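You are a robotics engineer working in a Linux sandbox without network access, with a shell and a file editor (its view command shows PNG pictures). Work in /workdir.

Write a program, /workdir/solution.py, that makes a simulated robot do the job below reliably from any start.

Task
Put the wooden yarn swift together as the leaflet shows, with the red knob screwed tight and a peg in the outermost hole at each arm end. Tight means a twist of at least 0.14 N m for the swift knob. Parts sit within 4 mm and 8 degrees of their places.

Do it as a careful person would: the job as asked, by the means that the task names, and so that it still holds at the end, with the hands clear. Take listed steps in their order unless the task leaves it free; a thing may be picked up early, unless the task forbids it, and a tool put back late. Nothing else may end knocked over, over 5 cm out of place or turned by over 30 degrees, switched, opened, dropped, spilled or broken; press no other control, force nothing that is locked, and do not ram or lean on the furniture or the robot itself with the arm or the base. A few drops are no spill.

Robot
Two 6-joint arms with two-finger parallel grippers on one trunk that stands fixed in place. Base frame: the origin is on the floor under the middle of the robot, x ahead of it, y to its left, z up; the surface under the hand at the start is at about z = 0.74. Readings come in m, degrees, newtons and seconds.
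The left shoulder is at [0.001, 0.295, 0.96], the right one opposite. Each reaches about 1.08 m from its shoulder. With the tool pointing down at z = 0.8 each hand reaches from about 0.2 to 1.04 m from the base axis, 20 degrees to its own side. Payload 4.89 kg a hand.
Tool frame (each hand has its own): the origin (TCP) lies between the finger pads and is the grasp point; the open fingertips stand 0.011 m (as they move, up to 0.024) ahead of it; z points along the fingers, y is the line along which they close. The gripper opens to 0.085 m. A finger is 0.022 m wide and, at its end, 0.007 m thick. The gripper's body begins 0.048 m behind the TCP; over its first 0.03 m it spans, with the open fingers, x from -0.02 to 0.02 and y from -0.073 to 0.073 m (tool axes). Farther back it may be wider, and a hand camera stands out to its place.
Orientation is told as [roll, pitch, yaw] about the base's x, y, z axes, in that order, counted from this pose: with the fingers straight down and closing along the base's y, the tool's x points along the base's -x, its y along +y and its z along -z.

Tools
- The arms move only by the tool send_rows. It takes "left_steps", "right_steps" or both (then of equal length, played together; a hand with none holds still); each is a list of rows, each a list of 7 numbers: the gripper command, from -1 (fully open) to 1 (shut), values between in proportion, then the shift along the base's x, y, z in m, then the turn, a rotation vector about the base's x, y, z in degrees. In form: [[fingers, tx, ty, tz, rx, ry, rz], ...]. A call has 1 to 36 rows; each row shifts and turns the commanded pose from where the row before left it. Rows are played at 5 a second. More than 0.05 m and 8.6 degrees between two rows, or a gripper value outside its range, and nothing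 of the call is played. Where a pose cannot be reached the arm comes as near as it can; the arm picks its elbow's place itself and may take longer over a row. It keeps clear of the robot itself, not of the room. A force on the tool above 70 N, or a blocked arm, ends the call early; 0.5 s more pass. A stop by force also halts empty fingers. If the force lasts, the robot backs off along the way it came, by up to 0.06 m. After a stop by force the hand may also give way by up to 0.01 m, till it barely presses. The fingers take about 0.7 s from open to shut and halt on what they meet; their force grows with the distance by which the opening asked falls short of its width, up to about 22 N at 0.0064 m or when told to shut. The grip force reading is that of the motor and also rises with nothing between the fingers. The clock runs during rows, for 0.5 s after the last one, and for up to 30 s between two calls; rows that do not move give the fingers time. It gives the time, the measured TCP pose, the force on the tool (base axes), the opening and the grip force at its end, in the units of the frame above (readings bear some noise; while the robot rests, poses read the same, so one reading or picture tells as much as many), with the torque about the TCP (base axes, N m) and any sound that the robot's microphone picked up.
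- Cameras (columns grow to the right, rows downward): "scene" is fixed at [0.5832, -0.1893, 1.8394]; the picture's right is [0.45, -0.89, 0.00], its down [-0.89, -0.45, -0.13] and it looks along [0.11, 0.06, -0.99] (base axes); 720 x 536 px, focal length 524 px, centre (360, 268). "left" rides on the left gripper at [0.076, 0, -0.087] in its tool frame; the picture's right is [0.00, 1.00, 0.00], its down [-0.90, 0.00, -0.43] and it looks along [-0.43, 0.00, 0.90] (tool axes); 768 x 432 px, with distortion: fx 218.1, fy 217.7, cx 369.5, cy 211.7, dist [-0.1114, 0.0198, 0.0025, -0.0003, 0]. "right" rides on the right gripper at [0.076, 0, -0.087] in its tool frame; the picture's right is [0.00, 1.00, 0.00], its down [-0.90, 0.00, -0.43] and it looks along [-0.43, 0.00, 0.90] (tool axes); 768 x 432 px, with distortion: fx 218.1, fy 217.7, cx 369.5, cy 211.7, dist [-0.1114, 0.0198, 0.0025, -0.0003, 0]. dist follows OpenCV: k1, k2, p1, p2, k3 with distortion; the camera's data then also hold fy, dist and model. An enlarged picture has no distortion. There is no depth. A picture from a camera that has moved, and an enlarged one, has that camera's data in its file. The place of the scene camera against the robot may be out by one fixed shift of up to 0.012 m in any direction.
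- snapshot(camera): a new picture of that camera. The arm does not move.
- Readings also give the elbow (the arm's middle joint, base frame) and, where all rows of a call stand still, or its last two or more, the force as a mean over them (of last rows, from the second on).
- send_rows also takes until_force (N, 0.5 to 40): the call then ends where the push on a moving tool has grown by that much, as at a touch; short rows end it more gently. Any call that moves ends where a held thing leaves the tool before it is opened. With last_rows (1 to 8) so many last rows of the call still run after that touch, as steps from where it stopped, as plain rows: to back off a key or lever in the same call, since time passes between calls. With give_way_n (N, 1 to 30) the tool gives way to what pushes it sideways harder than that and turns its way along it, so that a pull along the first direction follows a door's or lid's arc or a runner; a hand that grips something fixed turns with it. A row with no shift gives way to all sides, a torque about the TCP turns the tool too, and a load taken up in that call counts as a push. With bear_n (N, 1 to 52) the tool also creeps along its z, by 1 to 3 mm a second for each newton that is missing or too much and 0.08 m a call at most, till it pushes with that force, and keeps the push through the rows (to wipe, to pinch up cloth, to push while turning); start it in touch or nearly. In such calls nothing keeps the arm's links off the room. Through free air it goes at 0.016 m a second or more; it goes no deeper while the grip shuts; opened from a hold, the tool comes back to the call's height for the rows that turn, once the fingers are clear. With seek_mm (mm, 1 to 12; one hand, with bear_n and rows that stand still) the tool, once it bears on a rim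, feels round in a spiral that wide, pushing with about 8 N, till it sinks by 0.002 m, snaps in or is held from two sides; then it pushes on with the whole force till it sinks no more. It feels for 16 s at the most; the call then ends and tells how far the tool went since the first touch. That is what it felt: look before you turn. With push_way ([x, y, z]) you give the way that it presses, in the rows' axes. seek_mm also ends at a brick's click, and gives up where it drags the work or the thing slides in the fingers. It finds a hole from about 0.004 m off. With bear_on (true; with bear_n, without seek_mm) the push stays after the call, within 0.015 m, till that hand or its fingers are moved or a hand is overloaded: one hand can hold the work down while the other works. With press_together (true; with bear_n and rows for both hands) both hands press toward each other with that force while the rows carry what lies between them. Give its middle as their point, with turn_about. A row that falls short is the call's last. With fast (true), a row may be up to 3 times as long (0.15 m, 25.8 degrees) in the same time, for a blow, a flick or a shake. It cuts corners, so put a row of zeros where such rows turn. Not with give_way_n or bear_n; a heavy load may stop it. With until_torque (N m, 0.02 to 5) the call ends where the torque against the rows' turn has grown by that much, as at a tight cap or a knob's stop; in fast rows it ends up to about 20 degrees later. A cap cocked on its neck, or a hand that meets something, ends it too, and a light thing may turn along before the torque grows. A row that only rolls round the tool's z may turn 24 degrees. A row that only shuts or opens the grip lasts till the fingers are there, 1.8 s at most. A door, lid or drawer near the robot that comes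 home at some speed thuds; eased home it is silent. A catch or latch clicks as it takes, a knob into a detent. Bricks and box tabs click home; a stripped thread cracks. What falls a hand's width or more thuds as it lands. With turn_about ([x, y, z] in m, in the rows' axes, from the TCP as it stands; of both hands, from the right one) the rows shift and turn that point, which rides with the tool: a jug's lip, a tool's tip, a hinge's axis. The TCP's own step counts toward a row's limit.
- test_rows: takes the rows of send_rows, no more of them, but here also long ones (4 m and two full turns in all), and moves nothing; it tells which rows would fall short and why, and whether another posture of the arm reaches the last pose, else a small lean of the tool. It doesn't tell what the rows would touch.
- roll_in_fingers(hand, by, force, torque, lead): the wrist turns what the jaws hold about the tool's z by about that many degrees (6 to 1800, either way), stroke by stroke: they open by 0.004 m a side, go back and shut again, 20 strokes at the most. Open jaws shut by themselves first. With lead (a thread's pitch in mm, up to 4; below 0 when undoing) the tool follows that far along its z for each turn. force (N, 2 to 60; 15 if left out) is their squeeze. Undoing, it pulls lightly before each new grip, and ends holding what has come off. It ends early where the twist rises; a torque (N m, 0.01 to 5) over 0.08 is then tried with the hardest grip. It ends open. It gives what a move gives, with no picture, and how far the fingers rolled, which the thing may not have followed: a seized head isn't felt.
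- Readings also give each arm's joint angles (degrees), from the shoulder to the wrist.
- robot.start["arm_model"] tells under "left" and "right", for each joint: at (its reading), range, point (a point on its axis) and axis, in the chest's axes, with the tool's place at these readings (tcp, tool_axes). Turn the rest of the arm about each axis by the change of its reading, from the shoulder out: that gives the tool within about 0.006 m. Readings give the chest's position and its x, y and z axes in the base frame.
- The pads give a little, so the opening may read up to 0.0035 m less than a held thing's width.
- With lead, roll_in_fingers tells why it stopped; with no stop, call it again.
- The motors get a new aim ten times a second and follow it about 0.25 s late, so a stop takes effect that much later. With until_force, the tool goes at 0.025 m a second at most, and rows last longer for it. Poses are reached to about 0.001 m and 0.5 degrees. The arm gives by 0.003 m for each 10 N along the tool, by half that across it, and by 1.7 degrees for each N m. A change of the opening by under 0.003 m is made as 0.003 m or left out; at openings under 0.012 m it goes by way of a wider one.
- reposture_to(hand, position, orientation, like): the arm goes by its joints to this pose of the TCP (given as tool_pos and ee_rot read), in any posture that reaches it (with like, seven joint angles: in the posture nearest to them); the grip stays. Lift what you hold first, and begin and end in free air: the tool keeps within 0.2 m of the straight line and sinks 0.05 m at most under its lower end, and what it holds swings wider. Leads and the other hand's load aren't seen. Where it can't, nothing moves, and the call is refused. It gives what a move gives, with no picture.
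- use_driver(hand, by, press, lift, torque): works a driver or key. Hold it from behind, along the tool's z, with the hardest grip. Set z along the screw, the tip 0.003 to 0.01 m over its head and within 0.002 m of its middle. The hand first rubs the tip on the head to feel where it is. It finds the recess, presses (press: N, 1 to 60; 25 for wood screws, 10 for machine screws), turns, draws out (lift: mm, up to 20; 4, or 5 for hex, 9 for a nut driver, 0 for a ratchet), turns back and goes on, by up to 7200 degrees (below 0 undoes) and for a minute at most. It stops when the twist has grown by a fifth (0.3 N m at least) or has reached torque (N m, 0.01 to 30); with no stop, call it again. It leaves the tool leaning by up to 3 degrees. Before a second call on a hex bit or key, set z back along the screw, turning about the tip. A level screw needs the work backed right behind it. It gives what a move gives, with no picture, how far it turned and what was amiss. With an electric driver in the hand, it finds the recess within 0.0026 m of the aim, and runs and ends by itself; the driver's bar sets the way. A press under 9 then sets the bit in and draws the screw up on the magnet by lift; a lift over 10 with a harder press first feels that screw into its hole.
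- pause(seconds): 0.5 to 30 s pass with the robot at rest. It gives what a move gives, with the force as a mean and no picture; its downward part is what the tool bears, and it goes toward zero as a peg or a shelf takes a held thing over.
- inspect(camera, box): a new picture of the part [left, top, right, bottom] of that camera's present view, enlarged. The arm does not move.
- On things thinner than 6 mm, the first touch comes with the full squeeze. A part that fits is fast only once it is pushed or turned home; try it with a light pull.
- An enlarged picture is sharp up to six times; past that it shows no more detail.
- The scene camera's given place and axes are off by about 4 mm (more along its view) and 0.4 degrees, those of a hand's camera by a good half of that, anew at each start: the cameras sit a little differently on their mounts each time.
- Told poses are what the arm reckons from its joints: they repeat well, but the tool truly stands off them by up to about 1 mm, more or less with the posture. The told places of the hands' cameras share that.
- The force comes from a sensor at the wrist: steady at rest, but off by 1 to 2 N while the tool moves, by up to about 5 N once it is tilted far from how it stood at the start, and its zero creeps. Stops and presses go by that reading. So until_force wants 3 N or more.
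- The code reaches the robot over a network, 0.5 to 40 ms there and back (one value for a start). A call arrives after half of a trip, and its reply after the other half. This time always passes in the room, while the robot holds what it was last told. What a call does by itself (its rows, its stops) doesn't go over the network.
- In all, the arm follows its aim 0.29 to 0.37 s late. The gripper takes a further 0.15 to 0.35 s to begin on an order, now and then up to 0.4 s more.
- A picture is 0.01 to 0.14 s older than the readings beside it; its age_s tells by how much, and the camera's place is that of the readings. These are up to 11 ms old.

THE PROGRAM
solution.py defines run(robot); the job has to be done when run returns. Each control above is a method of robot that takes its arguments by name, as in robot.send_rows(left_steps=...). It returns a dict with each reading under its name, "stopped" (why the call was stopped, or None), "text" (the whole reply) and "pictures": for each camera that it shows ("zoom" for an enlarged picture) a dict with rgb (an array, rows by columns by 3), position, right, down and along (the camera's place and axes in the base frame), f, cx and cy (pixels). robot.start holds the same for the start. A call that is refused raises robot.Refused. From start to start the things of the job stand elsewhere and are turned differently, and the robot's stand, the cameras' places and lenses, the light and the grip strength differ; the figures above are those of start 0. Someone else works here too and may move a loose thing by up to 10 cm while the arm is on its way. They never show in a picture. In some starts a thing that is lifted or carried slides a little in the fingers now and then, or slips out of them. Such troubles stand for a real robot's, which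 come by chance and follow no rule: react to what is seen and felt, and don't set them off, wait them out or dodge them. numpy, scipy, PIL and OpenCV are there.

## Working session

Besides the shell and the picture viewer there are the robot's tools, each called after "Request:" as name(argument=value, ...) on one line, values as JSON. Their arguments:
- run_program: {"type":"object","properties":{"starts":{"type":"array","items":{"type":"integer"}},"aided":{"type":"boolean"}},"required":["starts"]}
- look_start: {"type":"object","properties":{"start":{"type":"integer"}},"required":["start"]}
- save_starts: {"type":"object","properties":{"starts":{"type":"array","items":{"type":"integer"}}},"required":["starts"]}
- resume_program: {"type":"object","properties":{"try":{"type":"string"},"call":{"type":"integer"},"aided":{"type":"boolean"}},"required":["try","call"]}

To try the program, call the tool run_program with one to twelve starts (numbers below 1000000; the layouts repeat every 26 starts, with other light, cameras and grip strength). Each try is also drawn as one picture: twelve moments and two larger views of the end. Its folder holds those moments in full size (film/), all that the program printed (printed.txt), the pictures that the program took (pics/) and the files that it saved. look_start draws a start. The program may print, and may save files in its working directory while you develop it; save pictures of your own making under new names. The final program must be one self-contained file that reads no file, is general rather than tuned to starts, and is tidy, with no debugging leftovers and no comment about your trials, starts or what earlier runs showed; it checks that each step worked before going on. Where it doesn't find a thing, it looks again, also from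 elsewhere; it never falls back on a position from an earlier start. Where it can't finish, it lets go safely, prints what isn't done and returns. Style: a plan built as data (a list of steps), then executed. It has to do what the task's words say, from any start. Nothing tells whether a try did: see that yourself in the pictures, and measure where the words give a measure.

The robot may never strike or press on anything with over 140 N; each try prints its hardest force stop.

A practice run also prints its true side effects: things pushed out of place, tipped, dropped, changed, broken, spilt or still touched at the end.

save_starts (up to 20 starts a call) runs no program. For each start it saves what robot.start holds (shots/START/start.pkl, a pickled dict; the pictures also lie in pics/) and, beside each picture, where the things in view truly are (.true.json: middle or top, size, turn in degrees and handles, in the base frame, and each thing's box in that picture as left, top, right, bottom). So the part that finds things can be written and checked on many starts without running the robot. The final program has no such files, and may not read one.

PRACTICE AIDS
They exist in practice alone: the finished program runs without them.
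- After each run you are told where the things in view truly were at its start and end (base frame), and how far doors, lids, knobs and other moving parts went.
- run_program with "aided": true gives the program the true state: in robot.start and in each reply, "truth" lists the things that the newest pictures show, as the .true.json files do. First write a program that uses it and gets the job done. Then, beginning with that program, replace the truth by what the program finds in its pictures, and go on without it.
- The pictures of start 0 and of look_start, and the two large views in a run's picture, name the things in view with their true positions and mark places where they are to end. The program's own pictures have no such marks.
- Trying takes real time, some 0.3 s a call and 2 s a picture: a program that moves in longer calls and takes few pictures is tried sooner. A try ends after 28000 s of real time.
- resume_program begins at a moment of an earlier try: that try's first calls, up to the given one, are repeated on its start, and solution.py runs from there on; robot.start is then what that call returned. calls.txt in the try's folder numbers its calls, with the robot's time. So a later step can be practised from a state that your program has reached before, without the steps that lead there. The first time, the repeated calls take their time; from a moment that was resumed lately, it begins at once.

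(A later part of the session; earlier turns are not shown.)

Request:
run_program(starts=[111,112,113,114,115,116,117,118,119,120,121,122])

```text
start 111: the program ran to its end; ended at 958 s after 360 calls; force stops 0; side effects: none; picture: runs/080_start111/film.png
truly, at the start (base frame, m): 
truly, at the end (base frame, m): swift foot with axle middle [0.726, -0.11, 0.781], turned 119.0 degrees; swift cross foot middle [0.726, -0.11, 0.752], turned -150.0 degrees; swift hub middle [0.726, -0.11, 0.775], turned 178.0 degrees; swift arm middle [0.726, -0.11, 0.798], turned -16.0 degrees; swift arm middle [0.725, -0.111, 0.798], turned 74.0 degrees; yarn peg middle [0.909, -0.162, 0.842], turned -37.0 degrees; yarn peg middle [0.542, -0.059, 0.842], turned -5.0 degrees; yarn peg middle [0.776, 0.072, 0.843], turned -6.0 degrees; yarn peg middle [0.674, -0.294, 0.842], turned -56.0 degrees; brass washer middle [0.725, -0.11, 0.787], turned -81.0 degrees; brass washer middle [0.726, -0.111, 0.808], turned -80.0 degrees; swift knob middle [0.726, -0.11, 0.824], turned 166.0 degrees
The swift is together.

start 112: the program ran to its end; ended at 2233 s after 906 calls; force stops 0; side effects: none; picture: runs/080_start112/film.png
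truly, at the start (base frame, m): 
truly, at the end (base frame, m): swift foot with axle middle [0.806, -0.012, 0.781], turned -135.0 degrees; swift cross foot middle [0.806, -0.012, 0.752], turned -45.0 degrees; swift hub middle [0.805, -0.012, 0.775], turned -146.0 degrees; swift arm middle [0.805, -0.012, 0.798], turned -90.0 degrees; swift arm middle [0.805, -0.012, 0.798], turned 0.0 degrees; yarn peg middle [0.995, -0.012, 0.842], turned -8.0 degrees; yarn peg middle [0.615, -0.012, 0.843], turned -140.0 degrees; yarn peg middle [0.806, 0.179, 0.842], turned -50.0 degrees; yarn peg middle [0.804, -0.202, 0.843], turned -124.0 degrees; brass washer middle [0.806, -0.012, 0.808], turned -75.0 degrees; swift knob middle [0.806, -0.012, 0.824], turned -112.0 degrees
Trouble: the peg slipped out of the fingers
Trouble: a peg is not in its hole
Trouble: a peg is not in its hole
Trouble: a peg is not in its hole
Trouble: a peg is not in its hole
Trouble: a peg is not in its hole
Trouble: a peg is not in its hole
Trouble: a peg is not in its hole
Trouble: a peg is not in its hole
Trouble: a peg is not in its hole
Trouble: a peg is not in its hole
Giving up: one step kept going wrong. Not done: square the arms and check the pegs

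start 113: the program ran to its end; ended at 1049 s after 415 calls; force stops 0; side effects: none; picture: runs/080_start113/film.png
truly, at the start (base frame, m): 
truly, at the end (base frame, m): swift foot with axle middle [0.803, -0.032, 0.781], turned 55.0 degrees; swift cross foot middle [0.803, -0.033, 0.752], turned 145.0 degrees; swift hub middle [0.803, -0.033, 0.775], turned 12.0 degrees; swift arm middle [0.803, -0.033, 0.798], turned 100.0 degrees; swift arm middle [0.803, -0.033, 0.798], turned 10.0 degrees; yarn peg middle [0.99, 0.0, 0.843], turned -30.0 degrees; yarn peg middle [0.836, -0.22, 0.842], turned -139.0 degrees; yarn peg middle [0.772, 0.154, 0.843], turned -61.0 degrees; yarn peg middle [0.616, -0.067, 0.843], turned -120.0 degrees; brass washer middle [0.803, -0.033, 0.787], turned -61.0 degrees; brass washer middle [0.803, -0.033, 0.808], turned -63.0 degrees; swift knob middle [0.803, -0.032, 0.824], turned 109.0 degrees
Trouble: the spacer is not where it was
The swift is together.

start 114: the program ran to its end; ended at 948 s after 356 calls; force stops 0; side effects: none; picture: runs/080_start114/film.png
truly, at the start (base frame, m): 
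truly, at the end (base frame, m): swift foot with axle middle [0.747, -0.106, 0.781], turned -134.0 degrees; swift cross foot middle [0.747, -0.106, 0.752], turned -45.0 degrees; swift hub middle [0.747, -0.106, 0.775], turned 136.0 degrees; swift arm middle [0.747, -0.105, 0.798], turned -91.0 degrees; swift arm middle [0.747, -0.105, 0.798], turned 0.0 degrees; yarn peg middle [0.938, -0.104, 0.842], turned -31.0 degrees; yarn peg middle [0.556, -0.106, 0.842], turned -9.0 degrees; yarn peg middle [0.749, 0.085, 0.843], turned -1.0 degrees; yarn peg middle [0.744, -0.296, 0.843], turned -50.0 degrees; brass washer middle [0.747, -0.105, 0.787], turned -65.0 degrees; brass washer middle [0.747, -0.105, 0.808], turned -66.0 degrees; swift knob middle [0.747, -0.106, 0.824], turned -95.0 degrees; peg block middle [0.749, -0.515, 0.751], turned -76.0 degrees
The swift is together.

start 115: the program ran to its end; ended at 989 s after 370 calls; force stops 0; side effects: none; picture: runs/080_start115/film.png
truly, at the start (base frame, m): 
truly, at the end (base frame, m): swift foot with axle middle [0.745, -0.087, 0.781], turned -61.0 degrees; swift cross foot middle [0.745, -0.087, 0.752], turned -150.0 degrees; swift hub middle [0.745, -0.087, 0.775], turned 121.0 degrees; swift arm middle [0.746, -0.087, 0.798], turned -16.0 degrees; swift arm middle [0.745, -0.087, 0.798], turned 74.0 degrees; yarn peg middle [0.929, -0.138, 0.842], turned -26.0 degrees; yarn peg middle [0.562, -0.035, 0.842], turned -5.0 degrees; yarn peg middle [0.796, 0.096, 0.843], turned -16.0 degrees; yarn peg middle [0.695, -0.27, 0.842], turned -57.0 degrees; brass washer middle [0.745, -0.087, 0.808], turned -70.0 degrees; swift knob middle [0.745, -0.087, 0.824], turned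 -61.0 degrees
Trouble: the knob is not where it was
The swift is together.

start 116: the program ran to its end; ended at 1025 s after 373 calls; force stops 0; side effects: none; picture: runs/080_start116/film.png
truly, at the start (base frame, m): 
truly, at the end (base frame, m): swift foot with axle middle [0.781, 0.035, 0.781], turned 132.0 degrees; swift cross foot middle [0.781, 0.035, 0.752], turned 42.0 degrees; swift hub middle [0.781, 0.035, 0.775], turned 97.0 degrees; swift arm middle [0.782, 0.035, 0.798], turned 177.0 degrees; swift arm middle [0.781, 0.034, 0.798], turned 87.0 degrees; yarn peg middle [0.971, 0.025, 0.843], turned -33.0 degrees; yarn peg middle [0.591, 0.044, 0.842], turned -122.0 degrees; yarn peg middle [0.791, 0.224, 0.843], turned 7.0 degrees; yarn peg middle [0.772, -0.155, 0.842], turned -83.0 degrees; brass washer middle [0.781, 0.035, 0.787], turned -68.0 degrees; brass washer middle [0.781, 0.034, 0.808], turned -68.0 degrees; swift knob middle [0.781, 0.035, 0.824], turned 153.0 degrees
The swift is together.

start 117: the program ran to its end; ended at 988 s after 369 calls; force stops 0; side effects: none; picture: runs/080_start117/film.png
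truly, at the start (base frame, m): 
truly, at the end (base frame, m): swift foot with axle middle [0.695, -0.154, 0.781], turned 46.0 degrees; swift cross foot middle [0.695, -0.154, 0.752], turned 136.0 degrees; swift hub middle [0.696, -0.154, 0.775], turned -98.0 degrees; swift arm middle [0.695, -0.155, 0.798], turned -89.0 degrees; swift arm middle [0.696, -0.154, 0.798], turned -179.0 degrees; yarn peg middle [0.886, -0.15, 0.842], turned -35.0 degrees; yarn peg middle [0.505, -0.158, 0.842], turned -19.0 degrees; yarn peg middle [0.699, -0.345, 0.842], turned -51.0 degrees; yarn peg middle [0.693, 0.035, 0.842], turned -24.0 degrees; brass washer middle [0.696, -0.154, 0.787], turned -74.0 degrees; brass washer middle [0.695, -0.154, 0.808], turned -74.0 degrees; swift knob middle [0.695, -0.154, 0.824], turned 100.0 degrees
Trouble: the swift is not where it was
The swift is together.

start 118: the program ran to its end; ended at 962 s after 347 calls; force stops 0; side effects: none; picture: runs/080_start118/film.png
truly, at the start (base frame, m): 
truly, at the end (base frame, m): swift foot with axle middle [0.706, 0.088, 0.781], turned -137.0 degrees; swift cross foot middle [0.706, 0.088, 0.752], turned 134.0 degrees; swift hub middle [0.706, 0.088, 0.775], turned 13.0 degrees; swift arm middle [0.706, 0.089, 0.798], turned -90.0 degrees; swift arm middle [0.706, 0.089, 0.798], turned -1.0 degrees; yarn peg middle [0.896, 0.087, 0.842], turned 0.0 degrees; yarn peg middle [0.515, 0.091, 0.842], turned 9.0 degrees; yarn peg middle [0.706, 0.279, 0.842], turned 8.0 degrees; yarn peg middle [0.707, -0.1, 0.842], turned -39.0 degrees; brass washer middle [0.706, 0.089, 0.787], turned -66.0 degrees; brass washer middle [0.706, 0.089, 0.808], turned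 -67.0 degrees; swift knob middle [0.706, 0.088, 0.824], turned -11.0 degrees
The swift is together.

start 119: the program ran to its end; ended at 953 s after 359 calls; force stops 0; side effects: none; picture: runs/080_start119/film.png
truly, at the start (base frame, m): 
truly, at the end (base frame, m): swift foot with axle middle [0.783, -0.073, 0.781], turned 119.0 degrees; swift cross foot middle [0.783, -0.072, 0.752], turned 28.0 degrees; swift hub middle [0.783, -0.073, 0.775], turned -6.0 degrees; swift arm middle [0.783, -0.073, 0.798], turned -17.0 degrees; swift arm middle [0.783, -0.073, 0.798], turned 73.0 degrees; yarn peg middle [0.965, -0.129, 0.842], turned -30.0 degrees; yarn peg middle [0.602, -0.016, 0.843], turned 3.0 degrees; yarn peg middle [0.839, 0.109, 0.842], turned 2.0 degrees; yarn peg middle [0.727, -0.255, 0.842], turned -47.0 degrees; brass washer middle [0.783, -0.073, 0.808], turned -62.0 degrees; swift knob middle [0.783, -0.073, 0.824], turned -108.0 degrees
Trouble: the knob is not where it was
The swift is together.

start 120: the program ran to its end; ended at 931 s after 351 calls; force stops 0; side effects: none; picture: runs/080_start120/film.png
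truly, at the start (base frame, m): 
truly, at the end (base frame, m): swift foot with axle middle [0.763, -0.097, 0.781], turned 96.0 degrees; swift cross foot middle [0.763, -0.097, 0.752], turned 7.0 degrees; swift hub middle [0.763, -0.097, 0.775], turned 32.0 degrees; swift arm middle [0.763, -0.098, 0.798], turned -39.0 degrees; swift arm middle [0.763, -0.098, 0.798], turned 51.0 degrees; yarn peg middle [0.911, -0.217, 0.842], turned -149.0 degrees; yarn peg middle [0.616, 0.022, 0.843], turned -119.0 degrees; yarn peg middle [0.882, 0.05, 0.843], turned -10.0 degrees; yarn peg middle [0.644, -0.246, 0.842], turned -89.0 degrees; brass washer middle [0.763, -0.097, 0.787], turned -73.0 degrees; brass washer middle [0.762, -0.097, 0.808], turned -75.0 degrees; swift knob middle [0.763, -0.097, 0.824], turned -58.0 degrees
Trouble: the swift is not where it was
The swift is together.

start 121: the program ran to its end; ended at 972 s after 356 calls; force stops 0; side effects: none; picture: runs/080_start121/film.png
truly, at the start (base frame, m): 
truly, at the end (base frame, m): swift foot with axle middle [0.745, -0.098, 0.781], turned 112.0 degrees; swift cross foot middle [0.745, -0.098, 0.752], turned -158.0 degrees; swift hub middle [0.745, -0.098, 0.775], turned -117.0 degrees; swift arm middle [0.745, -0.097, 0.798], turned 156.0 degrees; swift arm middle [0.745, -0.098, 0.798], turned 66.0 degrees; yarn peg middle [0.919, -0.174, 0.842], turned -35.0 degrees; yarn peg middle [0.571, -0.021, 0.842], turned -4.0 degrees; yarn peg middle [0.821, 0.076, 0.843], turned -14.0 degrees; yarn peg middle [0.668, -0.272, 0.842], turned -73.0 degrees; brass washer middle [0.745, -0.097, 0.787], turned -79.0 degrees; brass washer middle [0.745, -0.098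, 0.808], turned -78.0 degrees; swift knob middle [0.745, -0.098, 0.824], turned 153.0 degrees; peg block middle [0.779, -0.604, 0.751], turned -106.0 degrees
The swift is together.

start 122: the program ran to its end; ended at 961 s after 348 calls; force stops 0; side effects: none; picture: runs/080_start122/film.png
truly, at the start (base frame, m): 
truly, at the end (base frame, m): swift foot with axle middle [0.775, -0.013, 0.781], turned -54.0 degrees; swift cross foot middle [0.775, -0.012, 0.752], turned -143.0 degrees; swift hub middle [0.775, -0.013, 0.775], turned 67.0 degrees; swift arm middle [0.775, -0.012, 0.798], turned 171.0 degrees; swift arm middle [0.776, -0.013, 0.798], turned 81.0 degrees; yarn peg middle [0.964, -0.042, 0.843], turned -9.0 degrees; yarn peg middle [0.588, 0.018, 0.842], turned 0.0 degrees; yarn peg middle [0.806, 0.175, 0.843], turned 0.0 degrees; yarn peg middle [0.745, -0.201, 0.842], turned -60.0 degrees; brass washer middle [0.776, -0.012, 0.787], turned -74.0 degrees; brass washer middle [0.775, -0.013, 0.808], turned -75.0 degrees; swift knob middle [0.775, -0.013, 0.824], turned -103.0 degrees
The swift is together.
```

```bash
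cd /workdir && ls runs/080_start112 && cat runs/080_start112/printed.txt && ls runs/080_start112/pics | wc -l && sed -n 330,520p runs/080_start112/calls.txt | cut -c1-170
```

```text
calls.txt
film
film.png
pics
printed.txt
solution.py
Trouble: the peg slipped out of the fingers
Trouble: a peg is not in its hole
Trouble: a peg is not in its hole
Trouble: a peg is not in its hole
Trouble: a peg is not in its hole
Trouble: a peg is not in its hole
Trouble: a peg is not in its hole
Trouble: a peg is not in its hole
Trouble: a peg is not in its hole
Trouble: a peg is not in its hole
Trouble: a peg is not in its hole
Giving up: one step kept going wrong. Not done: square the arms and check the pegs
540
330 905.2 s inspect
331 911.1 s send_rows
332 915.5 s send_rows
333 915.5 s inspect
334 917.5 s send_rows
335 920.4 s send_rows
336 921.7 s send_rows
337 923.6 s send_rows
338 932.4 s send_rows
339 933.2 s send_rows
340 933.3 s inspect
341 933.4 s inspect
342 934.8 s send_rows
343 936.7 s send_rows
344 938.6 s send_rows
345 940.5 s send_rows
346 942.4 s send_rows
347 946.6 s send_rows
348 948.7 s send_rows
349 956.6 s send_rows
350 964.6 s send_rows
351 972.5 s send_rows
352 974.6 s send_rows
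353 975.9 s send_rows
354 977.2 s send_rows
355 979.3 s send_rows
356 979.3 s inspect
357 985.3 s send_rows
358 985.3 s inspect
359 987.3 s send_rows
360 990.2 s send_rows
361 991.6 s send_rows
362 993.5 s send_rows
363 1000.5 s send_rows
364 1000.5 s inspect
365 1000.6 s inspect
366 1002.1 s send_rows
367 1004.0 s send_rows
368 1005.9 s send_rows
369 1007.8 s send_rows
370 1011.6 s send_rows
371 1013.5 s send_rows
372 1021.4 s send_rows
373 1029.3 s send_rows
374 1031.2 s send_rows
375 1032.7 s send_rows
376 1034.0 s send_rows
377 1036.1 s send_rows
378 1036.1 s inspect
379 1040.0 s send_rows
380 1040.0 s inspect
381 1042.0 s send_rows
382 1043.9 s send_rows
383 1046.6 s send_rows
384 1047.9 s send_rows
385 1049.8 s send_rows
386 1059.1 s send_rows
387 1061.2 s send_rows
388 1061.2 s inspect
389 1061.3 s inspect
390 1062.8 s send_rows
391 1064.7 s send_rows
392 1066.6 s send_rows
393 1070.8 s send_rows
394 1073.1 s send_rows
395 1081.1 s send_rows
396 1089.2 s send_rows
397 1097.1 s send_rows
398 1099.2 s send_rows
399 1100.7 s send_rows
400 1102.0 s send_rows
401 1104.1 s send_rows
402 1104.1 s inspect
403 1110.5 s send_rows
404 1114.5 s send_rows
405 1114.5 s inspect
406 1118.8 s send_rows
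407 1122.4 s send_rows
408 1122.4 s inspect
409 1125.4 s send_rows
410 1125.5 s inspect
411 1128.3 s send_rows
412 1128.3 s inspect
413 1131.3 s send_rows
414 1131.4 s inspect
415 1133.0 s send_rows
416 1134.3 s send_rows
417 1135.6 s send_rows
418 1136.9 s send_rows
419 1141.1 s send_rows
420 1145.2 s send_rows
421 1149.1 s send_rows
422 1149.2 s snapshot
423 1149.2 s snapshot
424 1151.9 s inspect
425 1155.2 s send_rows
426 1157.5 s send_rows
427 1157.6 s inspect
428 1161.8 s send_rows
429 1165.4 s send_rows
430 1165.4 s inspect
431 1168.4 s send_rows
432 1168.4 s inspect
433 1171.3 s send_rows
434 1171.3 s inspect
435 1174.8 s send_rows
436 1174.9 s inspect
437 1179.5 s send_rows
438 1179.5 s inspect
439 1181.9 s send_rows
440 1181.9 s inspect
441 1184.3 s send_rows
442 1184.3 s inspect
443 1194.7 s send_rows
444 1194.7 s inspect
445 1196.7 s send_rows
446 1199.4 s send_rows
447 1200.9 s send_rows
448 1203.0 s send_rows
449 1210.9 s send_rows
450 1218.8 s send_rows
451 1220.9 s send_rows
452 1222.4 s send_rows
453 1223.9 s send_rows
454 1226.0 s send_rows
455 1226.0 s inspect
456 1231.8 s send_rows
457 1235.8 s send_rows
458 1235.8 s inspect
459 1240.0 s send_rows
460 1243.5 s send_rows
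461 1243.6 s inspect
462 1246.5 s send_rows
463 1246.6 s inspect
464 1249.4 s send_rows
465 1249.5 s inspect
466 1252.5 s send_rows
467 1252.5 s inspect
468 1253.7 s send_rows
469 1255.0 s send_rows
470 1256.3 s send_rows
471 1257.6 s send_rows
472 1261.8 s send_rows
473 1265.3 s send_rows
474 1269.0 s send_rows
475 1269.1 s snapshot
476 1269.1 s snapshot
477 1271.6 s inspect
478 1274.9 s send_rows
479 1277.2 s send_rows
480 1277.3 s inspect
481 1281.5 s send_rows
482 1282.8 s send_rows
483 1286.4 s send_rows
484 1286.4 s inspect
485 1289.3 s send_rows
486 1289.3 s inspect
487 1292.1 s send_rows
488 1292.2 s inspect
489 1295.5 s send_rows
490 1295.5 s inspect
491 1299.8 s send_rows
492 1299.8 s inspect
493 1302.2 s send_rows
494 1302.2 s inspect
495 1304.6 s send_rows
496 1304.6 s inspect
497 1317.9 s send_rows
498 1317.9 s inspect
499 1319.9 s send_rows
500 1322.6 s send_rows
501 1324.1 s send_rows
502 1326.2 s send_rows
503 1334.1 s send_rows
504 1342.0 s send_rows
505 1343.9 s send_rows
506 1345.6 s send_rows
507 1346.9 s send_rows
508 1349.0 s send_rows
509 1349.1 s inspect
510 1355.4 s send_rows
511 1359.3 s send_rows
512 1359.4 s inspect
513 1363.7 s send_rows
514 1367.2 s send_rows
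515 1367.2 s inspect
516 1370.2 s send_rows
517 1370.2 s inspect
518 1373.1 s send_rows
519 1373.1 s inspect
520 1376.2 s send_rows
```

View /workdir/runs/080_start112/film.png

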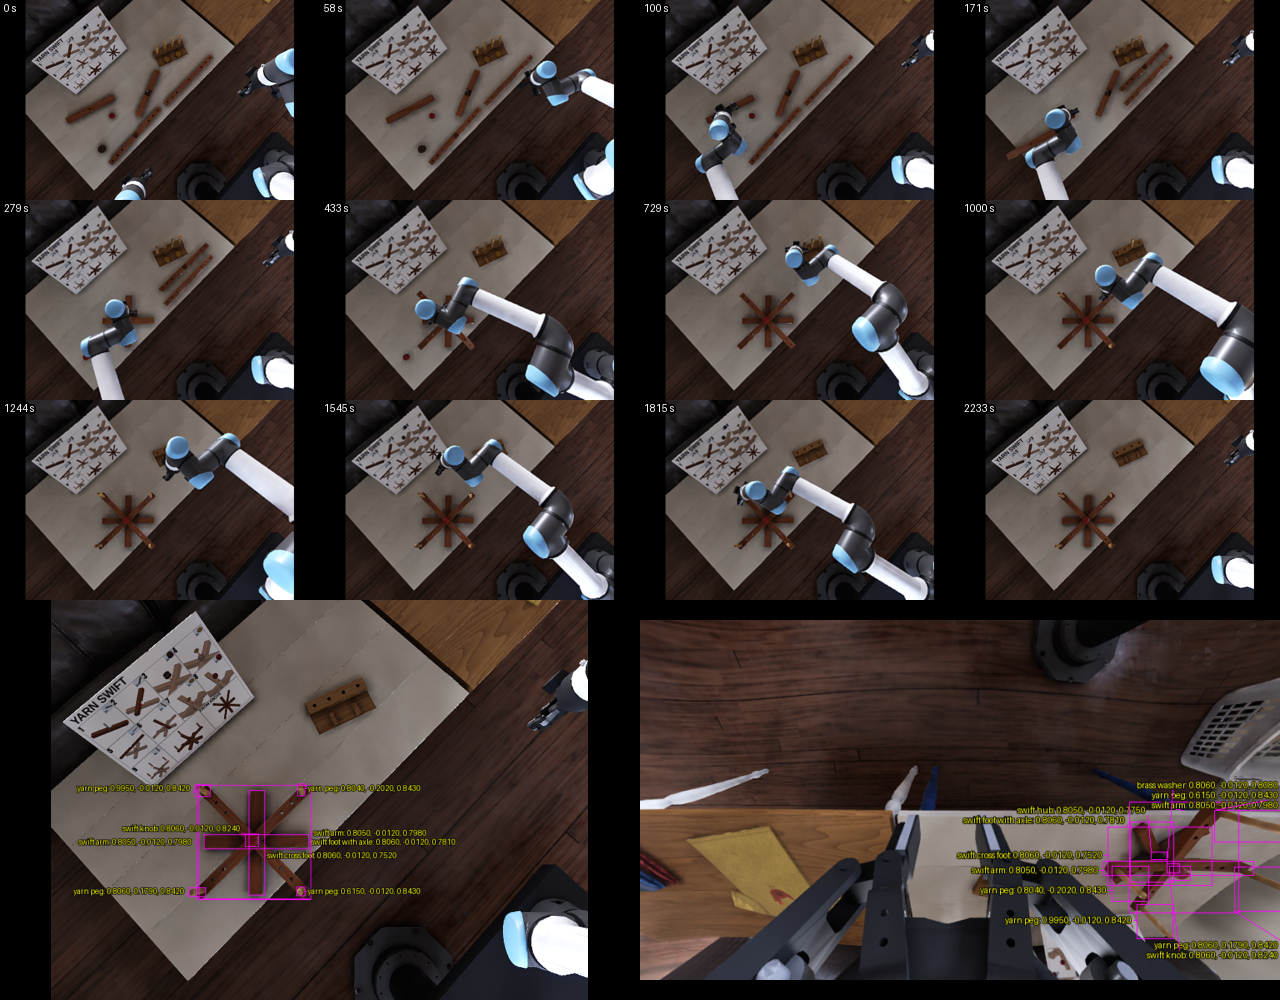

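```bash
cd /workdir && cat src/g_looking.py
```

```text
# ---------------------------------------------------------------- moving about and looking

# Bars of one size: the one with its notch on top, and the one with its notch underneath.
LOOKALIKES = {shape: pair for pair in ((LOWER_ARM, UPPER_ARM), (PIN_FOOT, CROSS_FOOT)) for shape in pair}

# Where the hand cameras look the table over from: x, y for the left, y for the right, z, yaw for the left.
LOOKOUTS = [(0.63, 0.14, -0.40, 1.17, 0), (0.70, 0.24, -0.50, 1.13, -25), (0.66, 0.05, -0.31, 1.10, 20)]

# Views that show up a camera's mount: the tool's spin and lean, where in the picture the bar lies, and how far off.
CHECK_VIEWS = [(0, 0, 0, -0.3, 0.17), (-100, 0, 0.8, -0.6, 0.15), (0, -25, -0.8, 0, 0.2), (0, 25, -0.8, -0.6, 0.15),
               (100, 25, 0.8, -0.6, 0.15), (100, -25, 0.8, 0, 0.2)]

# Where in the picture a fallen thing lies in the views that are taken of it.
SEEK_VIEWS = [(0.55, 0.05), (0, -0.4), (-0.55, 0.05)]

# How far a travelling hand keeps off things, and how far a carried peg may have slid down in the fingers unseen.
BERTH = 14 * MM
SLIDE = 20 * MM

PARKED = {"left": (0.50, 0.52, 1.05), "right": (0.50, -0.68, 1.05)}


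class Looker:
    """Moves the hands about over the bench and finds out where things are."""

    def __init__(self, robot):
        self.robot, self.bench = robot, Bench()
        self.hands = [Hand(robot, name) for name in ("left", "right")]
        self.berth = BERTH

    def other(self, hand):
        return self.hands[hand is self.hands[0]]

    def room_on_way(self, hand, path):
        """How near the gripper and its load come to anything along a path."""
        rooms = [self.bench.room(hand, pose, max(hand.opening, hand.width), hand.held) for pose in path]
        if hand.held:
            slide = SLIDE * (hand.held.shape is PEG)
            rooms += [self.bench.room_for(hand.held, pose @ hand.hold, slide) for pose in path]
        return min(rooms)

    def kept_low(self, hand, path, lowest):
        """The path, let down toward some height along the stretches where there is ample room under it."""
        dips = np.zeros(len(path))
        for i, pose in enumerate(path):
            for dip in np.arange(12 * MM, pose[2, 3] - lowest, 12 * MM):
                if self.room_on_way(hand, [raised(pose, -dip)]) < self.berth + 14 * MM:
                    break
                dips[i] = dip
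        return [raised(pose, -dips[max(i - 3, 0):i + 4].min()) for i, pose in enumerate(path)]

    def cross(self, hand, target):
        """Rise no higher than is needed to pass over things, cross, and come down to the target."""
        lowest = min(hand.aim[2, 3], target[2, 3])
        for floor in lowest + np.arange(0, 0.25, 0.012):
            start, end = (hand.drawn_in(raised(pose, max(0.0, floor - pose[2, 3]))) for pose in (hand.aim, target))
            path = [start, *hand.between(start, end, 12 * MM, 3)]
            if self.room_on_way(hand, path) > self.berth:
                break
        if hand.held:
            path = self.kept_low(hand, path, lowest)
            hand.move(*path[:-1:2], path[-1], target, pace=25 * MM)
        else:
            hand.move(start, end, target, pace=45 * MM)

    def travel(self, hand, target):
        """Cross to a target once the other hand is out of the way."""
        self.park(self.other(hand))
        self.cross(hand, target)

    def park(self, hand):
        place = tool_pose(PARKED[hand.name])
        if apart(hand.aim, place) > 0.02:
            self.cross(hand, place)

    def look_over(self, lookout):
        """Map the table from a pair of wide pictures."""
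        x, *ys, z, yaw = lookout
        for hand, y, side in zip(self.hands, ys, (1, -1)):
            if (hand.aim[1, 3] - y) * side < -0.05:
                self.park(hand)
        for hand, y, side in zip(self.hands, ys, (1, -1)):
            tool = tool_pose((0, 0, 0), side * yaw, 10)
            hand.opening = WIDEST
            self.cross(hand, shifted(tool, np.array((x, y, z)) - (tool @ hand.camera)[:3, 3]))
        table = TableMap([hand.overview() for hand in self.hands])
        if self.bench.map:
            table.top = self.bench.map.top
        self.bench.map = table

    def verify(self, thing, guess):
        """Fit a thing to the wide pictures near a guess, and judge that by a close-up and against its lookalike."""
        shapes, others = LOOKALIKES.get(thing.shape, [thing.shape]), self.bench.near(guess, thing)
        views, turn_reach = self.bench.map.views_of(guess), 0 if thing.shape.round else 4
        wide = {shape: locate(views, shape, guess, 14 * MM, turn_reach, 3, others) for shape in shapes}
        if wide[thing.shape].score < 0.2:
            return wide[thing.shape]
        hand = min(self.hands, key=lambda hand: apart(hand.pose, guess))
        view = hand.close_up(middle_of(thing.shape, wide[thing.shape].pose, 15 * MM))
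        close = {shape: locate([view], shape, wide[shape].pose, 4 * MM, turn_reach / 4, 3, others) for shape in shapes}
        scores = {shape: min((wide[shape].score + 2 * fit.score) / 3, fit.score + 0.1) for shape, fit in close.items()}
        likeliest = max(shapes, key=lambda shape: scores[shape] + 0.3 * close[shape].marks.get("lip", 0.35))
        pose = close[thing.shape].pose
        return Fit(level(*pose[:2, 3], TABLE, yaw_of(pose)), scores[thing.shape] * (likeliest is thing.shape), {})

    def find(self, thing):
        """Look for a loose thing where it last was and then wherever its colour shows."""
        guesses = [] if thing.pose is None else [level(*thing.pose[:2, 3], TABLE, yaw_of(thing.pose))]
        guesses += self.bench.map.patches(thing.shape, 3, taken=self.bench.besides(thing))
        best = Fit(None, 0.0, {})
        for guess in guesses:
            if thing.shape is RACK and guess[0, 0] < 0:
                guess = guess @ level(0, 0, 0, 180)
            best = max(best, self.verify(thing, guess), key=lambda fit: fit.score)
            if best.score > 0.62:
                break
        if best.score > 0.45:
            thing.pose = best.pose
        return best.score > 0.45

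    def view_from(self, hand, point, spin, lean, *sight, distance):
        """The tool's pose with a point at some place in the camera's picture, so far off or as much more as is safe."""
        tool = tool_pose((0, 0, 0), hand.posture(tool_pose(point))[1] + spin, lean)
        tool = shifted(tool, point - apply(tool @ hand.camera, unit(np.array([*sight, 1])) * distance))
        while self.bench.room(hand, tool, WIDEST) < 20 * MM:
            tool = raised(tool, 15 * MM)
        return tool

    def seek_near(self, thing, guess):
        """Look from three sides at a place where a thing may lie any way round."""
        shape, reach = thing.shape, (90 if thing.shape.round else 45) * MM
        point = np.array([*apply(guess, shape.middle)[:2], TABLE + 30 * MM])
        hand = min(self.hands, key=lambda hand: overreach(hand, point, 0))
        half = shape.size[:2] / 2 + reach
        corners = apply(level(*point, yaw_of(guess)), list(itertools.product(*zip(-half, half), (-0.03, 0.05))))
        views = []
        for sight in SEEK_VIEWS:
            tools = [self.view_from(hand, point, 0, lean, *sight, distance=0.3) for lean in (0, 12, 24)]
            tool = next((tool for tool in tools if np.isfinite(hand.strain(tool))), tools[-1])
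            self.travel(hand, hand.drawn_in(tool))
            views.append(hand.close_up(corners))
        return locate_fallen(views, shape, guess, reach, self.bench.besides(thing))

    def seek(self, thing):
        """Look for a fallen thing where its colour shows and where it last was, and then where it seemed likeliest."""
        shape, best = thing.shape, Fit(thing.pose, 0.0, {})
        size = shape.size[[2, 1]] if shape is PEG else shape.size[:2]
        patches = self.bench.map.patches(RACK if shape is WASHER else shape, 2, size, self.bench.besides(thing))
        guesses = sorted(patches + [thing.pose],
                         key=lambda guess: apart(guess, thing.pose) + 0.12 * (guess is thing.pose))
        for guess in guesses + [None]:
            best = max(best, self.seek_near(thing, best.pose if guess is None else guess), key=lambda fit: fit.score)
            if best.score > 0.78:
                break
        found = best.score > (0.67 if shape is PEG else 0.55)
        if found:
            thing.racked = thing.racked and np.linalg.norm((best.pose - thing.pose)[:3, 3]) < 4 * MM
            thing.pose = best.pose
        return found

    def find_rack(self):
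        """What stands in the rack goes along with it."""
        rack = self.bench.one(RACK)
        before = rack.pose
        if self.find(rack) and before is None:
            for shape, places in ((PEG, RACK_PEGS), (WASHER, RACK_WASHERS)):
                for thing, place in zip((thing for thing in self.bench.things if thing.shape is shape), places):
                    thing.pose, thing.racked = rack.pose @ place, True
        elif before is not None:
            self.bench.shift([thing for thing in self.bench.things if thing.racked], before, rack.pose)

    def fit_body(self, views, things, reach, turn_reach):
        """Fit some parts of the swift as one body. Returns how well they show."""
        base = self.bench.one(PIN_FOOT).pose
        body = group(base, [(thing.shape, thing.pose) for thing in things])
        fit = locate(views, body, base, reach, turn_reach, 1.0, self.bench.near(base, *things))
        if fit.score > 0.35:
            self.bench.shift(things, base, level(*fit.pose[:2, 3], TABLE, yaw_of(fit.pose)))
        return fit.score

    def fit_swift(self, views, reach, turn_reach):
        """Fit what has been put together; its arms can turn against its feet. Returns whether it shows."""
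        swift, rotor = self.bench.swift(), self.bench.rotor()
        found = self.fit_body(views, swift, reach, turn_reach) > (0.35 if len(swift) > 1 else 0.6)
        if found and rotor:
            self.fit_body(views, rotor, MM, 45)
            self.fit_body(views, [thing for thing in swift if thing not in rotor], MM, turn_reach + 8)
        return found

    def place_of(self, seat):
        """Where a part belongs, by what has been put together so far."""
        carrier = self.bench.one(seat.on).pose
        return level(*apply(carrier, (seat.out, 0, 0))[:2], TABLE + seat.height, yaw_of(carrier) + seat.yaw)

    def sight_hole(self, hand, seat):
        """Fit the end of an arm, which may sag or rise, to a close-up. Returns the picture and the hole's place."""
        arm, mouth = self.bench.one(seat.on), raised(self.place_of(seat), seat.entry)
        view = hand.close_up(middle_of(WASHER, mouth, 30 * MM))
        end, best = arm.pose @ level(seat.out, 0, 0), Fit(None, 0.0, {})
        for tilt in (0, 1.2, -1.2, 2.4, -2.4):
            guess = nudge(arm.pose, (0, 0, 0, 0, tilt, 0)) @ level(seat.out, 0, 0)
            fit = locate([view], group(end, [(arm.shape, arm.pose)]), guess, 14 * MM, 4, 2 if tilt else 0.5,
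                         self.bench.near(mouth, arm))
            best = max(best, fit._replace(score=fit.score - 0.02 * abs(tilt)), key=lambda fit: fit.score)
            if best.score > 0.83:
                break
        if best.score < 0.4:
            raise Trouble("the end of the arm is not where it was")
        self.bench.shift(self.bench.rotor(), end, level(*best.pose[:2, 3], end[2, 3], yaw_of(best.pose)))
        return view, best.pose[:3, 3] + UP * (TABLE + seat.height - end[2, 3])

    def sight_pin(self, hand, seat):
        """Fit the swift and then its pin to a close-up. Returns the picture and the place of the pin."""
        foot = self.bench.one(PIN_FOOT)
        top = max(thing.pose[2, 3] + thing.shape.height for thing in self.bench.swift())
        view = hand.close_up(np.vstack([middle_of(SPACER, level(*foot.pose[:2, 3], top - SPACER.height), 20 * MM),
                                        apply(foot.pose, PIN.hull()[-8:] * (4, 4, 1))]))
        if not self.fit_swift([view], 8 * MM, 3):
            raise Trouble("the swift is not where it was")
        fit = refine([view], PIN, foot.pose, (1, 1, 0.3, 0, 0, 0), 1.2 * MM, self.bench.near(foot.pose, foot))
        return view, (*(fit.pose if fit.score > 0.4 else foot.pose)[:2, 3], TABLE + seat.height)

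    def sight_seat(self, hand, seat):
        """A close-up of a seat, and where exactly a part has to sit by that picture."""
        view, place = (self.sight_hole if seat.out else self.sight_pin)(hand, seat)
        return view, level(*place, yaw_of(self.place_of(seat)))

    def pose_in_seat(self, hand, thing, seat, proud):
        """The pose of a part in a seat, if a close-up shows it there and no more than so proud."""
        view, place = self.sight_seat(hand, seat)
        place = place @ level(0, 0, 0, 180 * (abs(wrap(yaw_of(thing.pose) - yaw_of(place))) > 90))
        spread = (0.4, 0.4, 5, 3, 3, 0) if thing.shape is PEG else (0.5, 0.5, 5, 0, 0, 0 if thing.shape.round else 3)
        sag = TABLE + seat.height - place[2, 3]
        others = [(shape, raised(pose, -sag)) for shape, pose in self.bench.near(place, thing)]
        fit = max((refine([view], thing.shape, raised(place, lift), spread, 3 * MM, others, place)
                   for lift in (0, 5 * MM, 10 * MM)), key=lambda fit: fit.score)
        if fit.marks.get("body", fit.score) < (0.75 if thing.shape is PEG else 0.45):
            return None
        if (fit.pose - place)[2, 3] > proud:
            return None
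        return level(*place[:2, 3], TABLE + seat.height, yaw_of(fit.pose))

    def pose_in_hole(self, peg, seat, proud):
        """Look at a hole in an arm, from two sides if need be. Returns the pose of a peg if one sits in it."""
        point = apply(self.place_of(seat), PEG.middle)
        hand = min(self.hands, key=lambda hand: overreach(hand, point, 0))
        for sight in SEEK_VIEWS[::2]:
            self.travel(hand, hand.drawn_in(self.view_from(hand, point, 0, 0, *sight, distance=0.28)))
            pose = self.pose_in_seat(hand, peg, seat, proud)
            if pose is not None:
                return pose
        return None

    def holds_peg(self, seat):
        stand_in = Thing("peg", PEG, self.place_of(seat))
        peg = next((thing for thing in self.bench.swift() if thing.seat == seat), stand_in)
        return self.pose_in_hole(peg, seat, 4 * MM) is not None

    def check_pegs(self):
        """See which holes hold pegs; a knock may have swung the arms by quarter turns. Returns those not seen."""
        pegs = [thing for thing in self.bench.rotor() if thing.shape is PEG]
        filled = [seat for seat in OUTER_HOLES if pegs and self.holds_peg(seat)]
        axis = self.bench.one(PIN_FOOT).pose

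        def unseen(yaw):
            swing = axis @ level(0, 0, 0, yaw) @ inverse(axis)
            return [peg for peg in pegs if all(apart(swing @ peg.pose, self.place_of(seat)) > 0.05 for seat in filled)]

        yaw = min((0, 90, -90, 180), key=lambda yaw: len(unseen(yaw)))
        gone = unseen(yaw)
        self.bench.shift(self.bench.rotor(), axis, axis @ level(0, 0, 0, yaw))
        for peg in gone:
            peg.doubt("is not in its hole")
        return gone

    def survey(self):
        """Find everything, from further lookouts if something does not show from the first. Returns what is missing."""
        bench, foot = self.bench, self.bench.one(PIN_FOOT)
        wanted = [thing for thing in bench.things if not thing.seated and thing.shape is not LEAFLET]
        for lookout in LOOKOUTS:
            self.look_over(lookout)
            if bench.one(LEAFLET).pose is None:
                bench.one(LEAFLET).pose = bench.map.find_leaflet(View(self.robot.start["pictures"]["scene"])).pose
            if bench.swift():
                views = bench.map.views_of(foot.pose)
                found = self.fit_swift(views, 12 * MM, 4) or self.fit_swift(views, 0.11, 30)
                if not found and bench.swift() == [foot]:
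                    foot.doubt("has been upset")
                    wanted.insert(0, foot)
            for thing in wanted:
                if thing.shape is RACK:
                    self.find_rack()
                elif thing.pose is None:
                    self.find(thing)
                elif not thing.racked:
                    thing.doubted = thing.doubted or not thing.flat or not self.find(thing)
            if lookout is LOOKOUTS[0]:
                wanted += self.check_pegs()
            for thing in wanted:
                thing.doubted = thing.doubted and not self.seek(thing)
            wanted = [thing for thing in wanted if not thing.known]
            if not wanted:
                break
        return wanted

    def check_camera(self, hand, thing):
        """Work out how a camera sits on its mount, and how high its arm takes the table to be, from views of a bar."""
        views = []
        for *way, distance in CHECK_VIEWS:
            tool = self.view_from(hand, apply(thing.pose, UP * thing.shape.height), *way, distance=distance)
            if np.isfinite(hand.strain(tool)):
                self.travel(hand, tool)
                views.append(hand.close_up(middle_of(thing.shape, thing.pose, 8 * MM)))
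        mount, fits = calibrate(views, thing.shape, thing.pose, self.bench.near(thing.pose, thing))
        if sum(fit.score > 0.6 for fit in fits) < 4:
            raise Trouble(f"the {thing.name} did not show well enough to check the {hand.name} camera")
        hand.correct(mount, UP * (TABLE - fits[0].pose[2, 3]))

    def check_cameras(self):
        bars = [self.bench.one(shape) for shape in (LOWER_ARM, UPPER_ARM, CROSS_FOOT)]
        for hand in self.hands:
            self.check_camera(hand, min(bars, key=lambda bar: abs(overreach(hand, bar.pose[:3, 3], 0.6))))

    def look_at(self, hand, thing, reach=12 * MM):
        """Find a thing in a close-up near its last known place. Returns whether it is there."""
        shape, pose = thing.shape, thing.pose
        view = hand.close_up(middle_of(shape, pose, reach))
        if thing.tumbled:
            pose = level(*apply(pose, shape.middle), yaw_of(pose))
            shape = group(pose, [(shape, thing.pose)])
        others = self.bench.near(pose, thing)
        fit = locate([view], shape, pose, reach, 0 if shape.round else 3, 1.0, others)
        if fit.score < 0.7 and shape is PEG:
            leaning = refine([view], shape, fit.pose, (2, 2, 2, 3, 3, 0), 3 * MM, others)
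            fit = leaning if leaning.score > fit.score + 0.15 else fit
        if fit.score > 0.45:
            self.bench.shift([thing], pose, fit.pose)
        return fit.score > 0.45

    def measure_hold(self, hand):
        """See how the held thing sits between the pads, where it can slide and tip. Returns how well it shows."""
        thing = hand.held
        shape, guess = thing.shape, hand.pose @ hand.hold
        shank = apply(guess, PEG.hull()[:32] * (2, 2, 1.6) - UP * 25 * MM)
        view = hand.close_up(shank if shape is PEG else middle_of(shape, guess, 5 * MM))
        guess, others = view.tool @ hand.hold, self.bench.near(guess, thing)
        spread = np.array([5, 0.5, 2.5, 0.8, 5, 0 if shape.round else 0.8])

        def merit(fit):
            """A slide along the line of sight hardly shows, so an unexpected pose has to fit clearly better."""
            return fit.score - 0.12 * ramp(np.linalg.norm((fit.pose - guess)[:3, 3]), 1.5 * MM, 3.5 * MM)

        fit = refine([view], shape, guess, spread, 2.5 * MM, others)
        for sunk in np.arange(0, {PEG: 30, SPACER: 15, KNOB: 15}.get(shape, 5), 5) * MM:
            if merit(fit) < (0.8 if shape is PEG else 0.7):
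                slid = search([view], shape, raised(guess, -sunk), (15 * MM, 1.5 * MM), 0, others)
                fit = max(fit, refine([view], shape, slid, spread, 3 * MM, others), key=merit)
        shown = fit.score
        if abs((inverse(guess) @ fit.pose)[2, 3]) < 1.5 * MM:
            tipped = not shape.round or slant(inverse(guess) @ fit.pose) > 3
            firm = refine([view], shape, fit.pose, spread * (1, 1, 0, tipped, tipped, 1), 1.5 * MM, others, prior=guess)
            fit = firm if shape.round or firm.score > fit.score - 0.1 else fit
        if fit.score > 0.4:
            hand.hold = inverse(view.tool) @ fit.pose
        thing.pose = hand.pose @ hand.hold
        return max(shown, fit.score)
```

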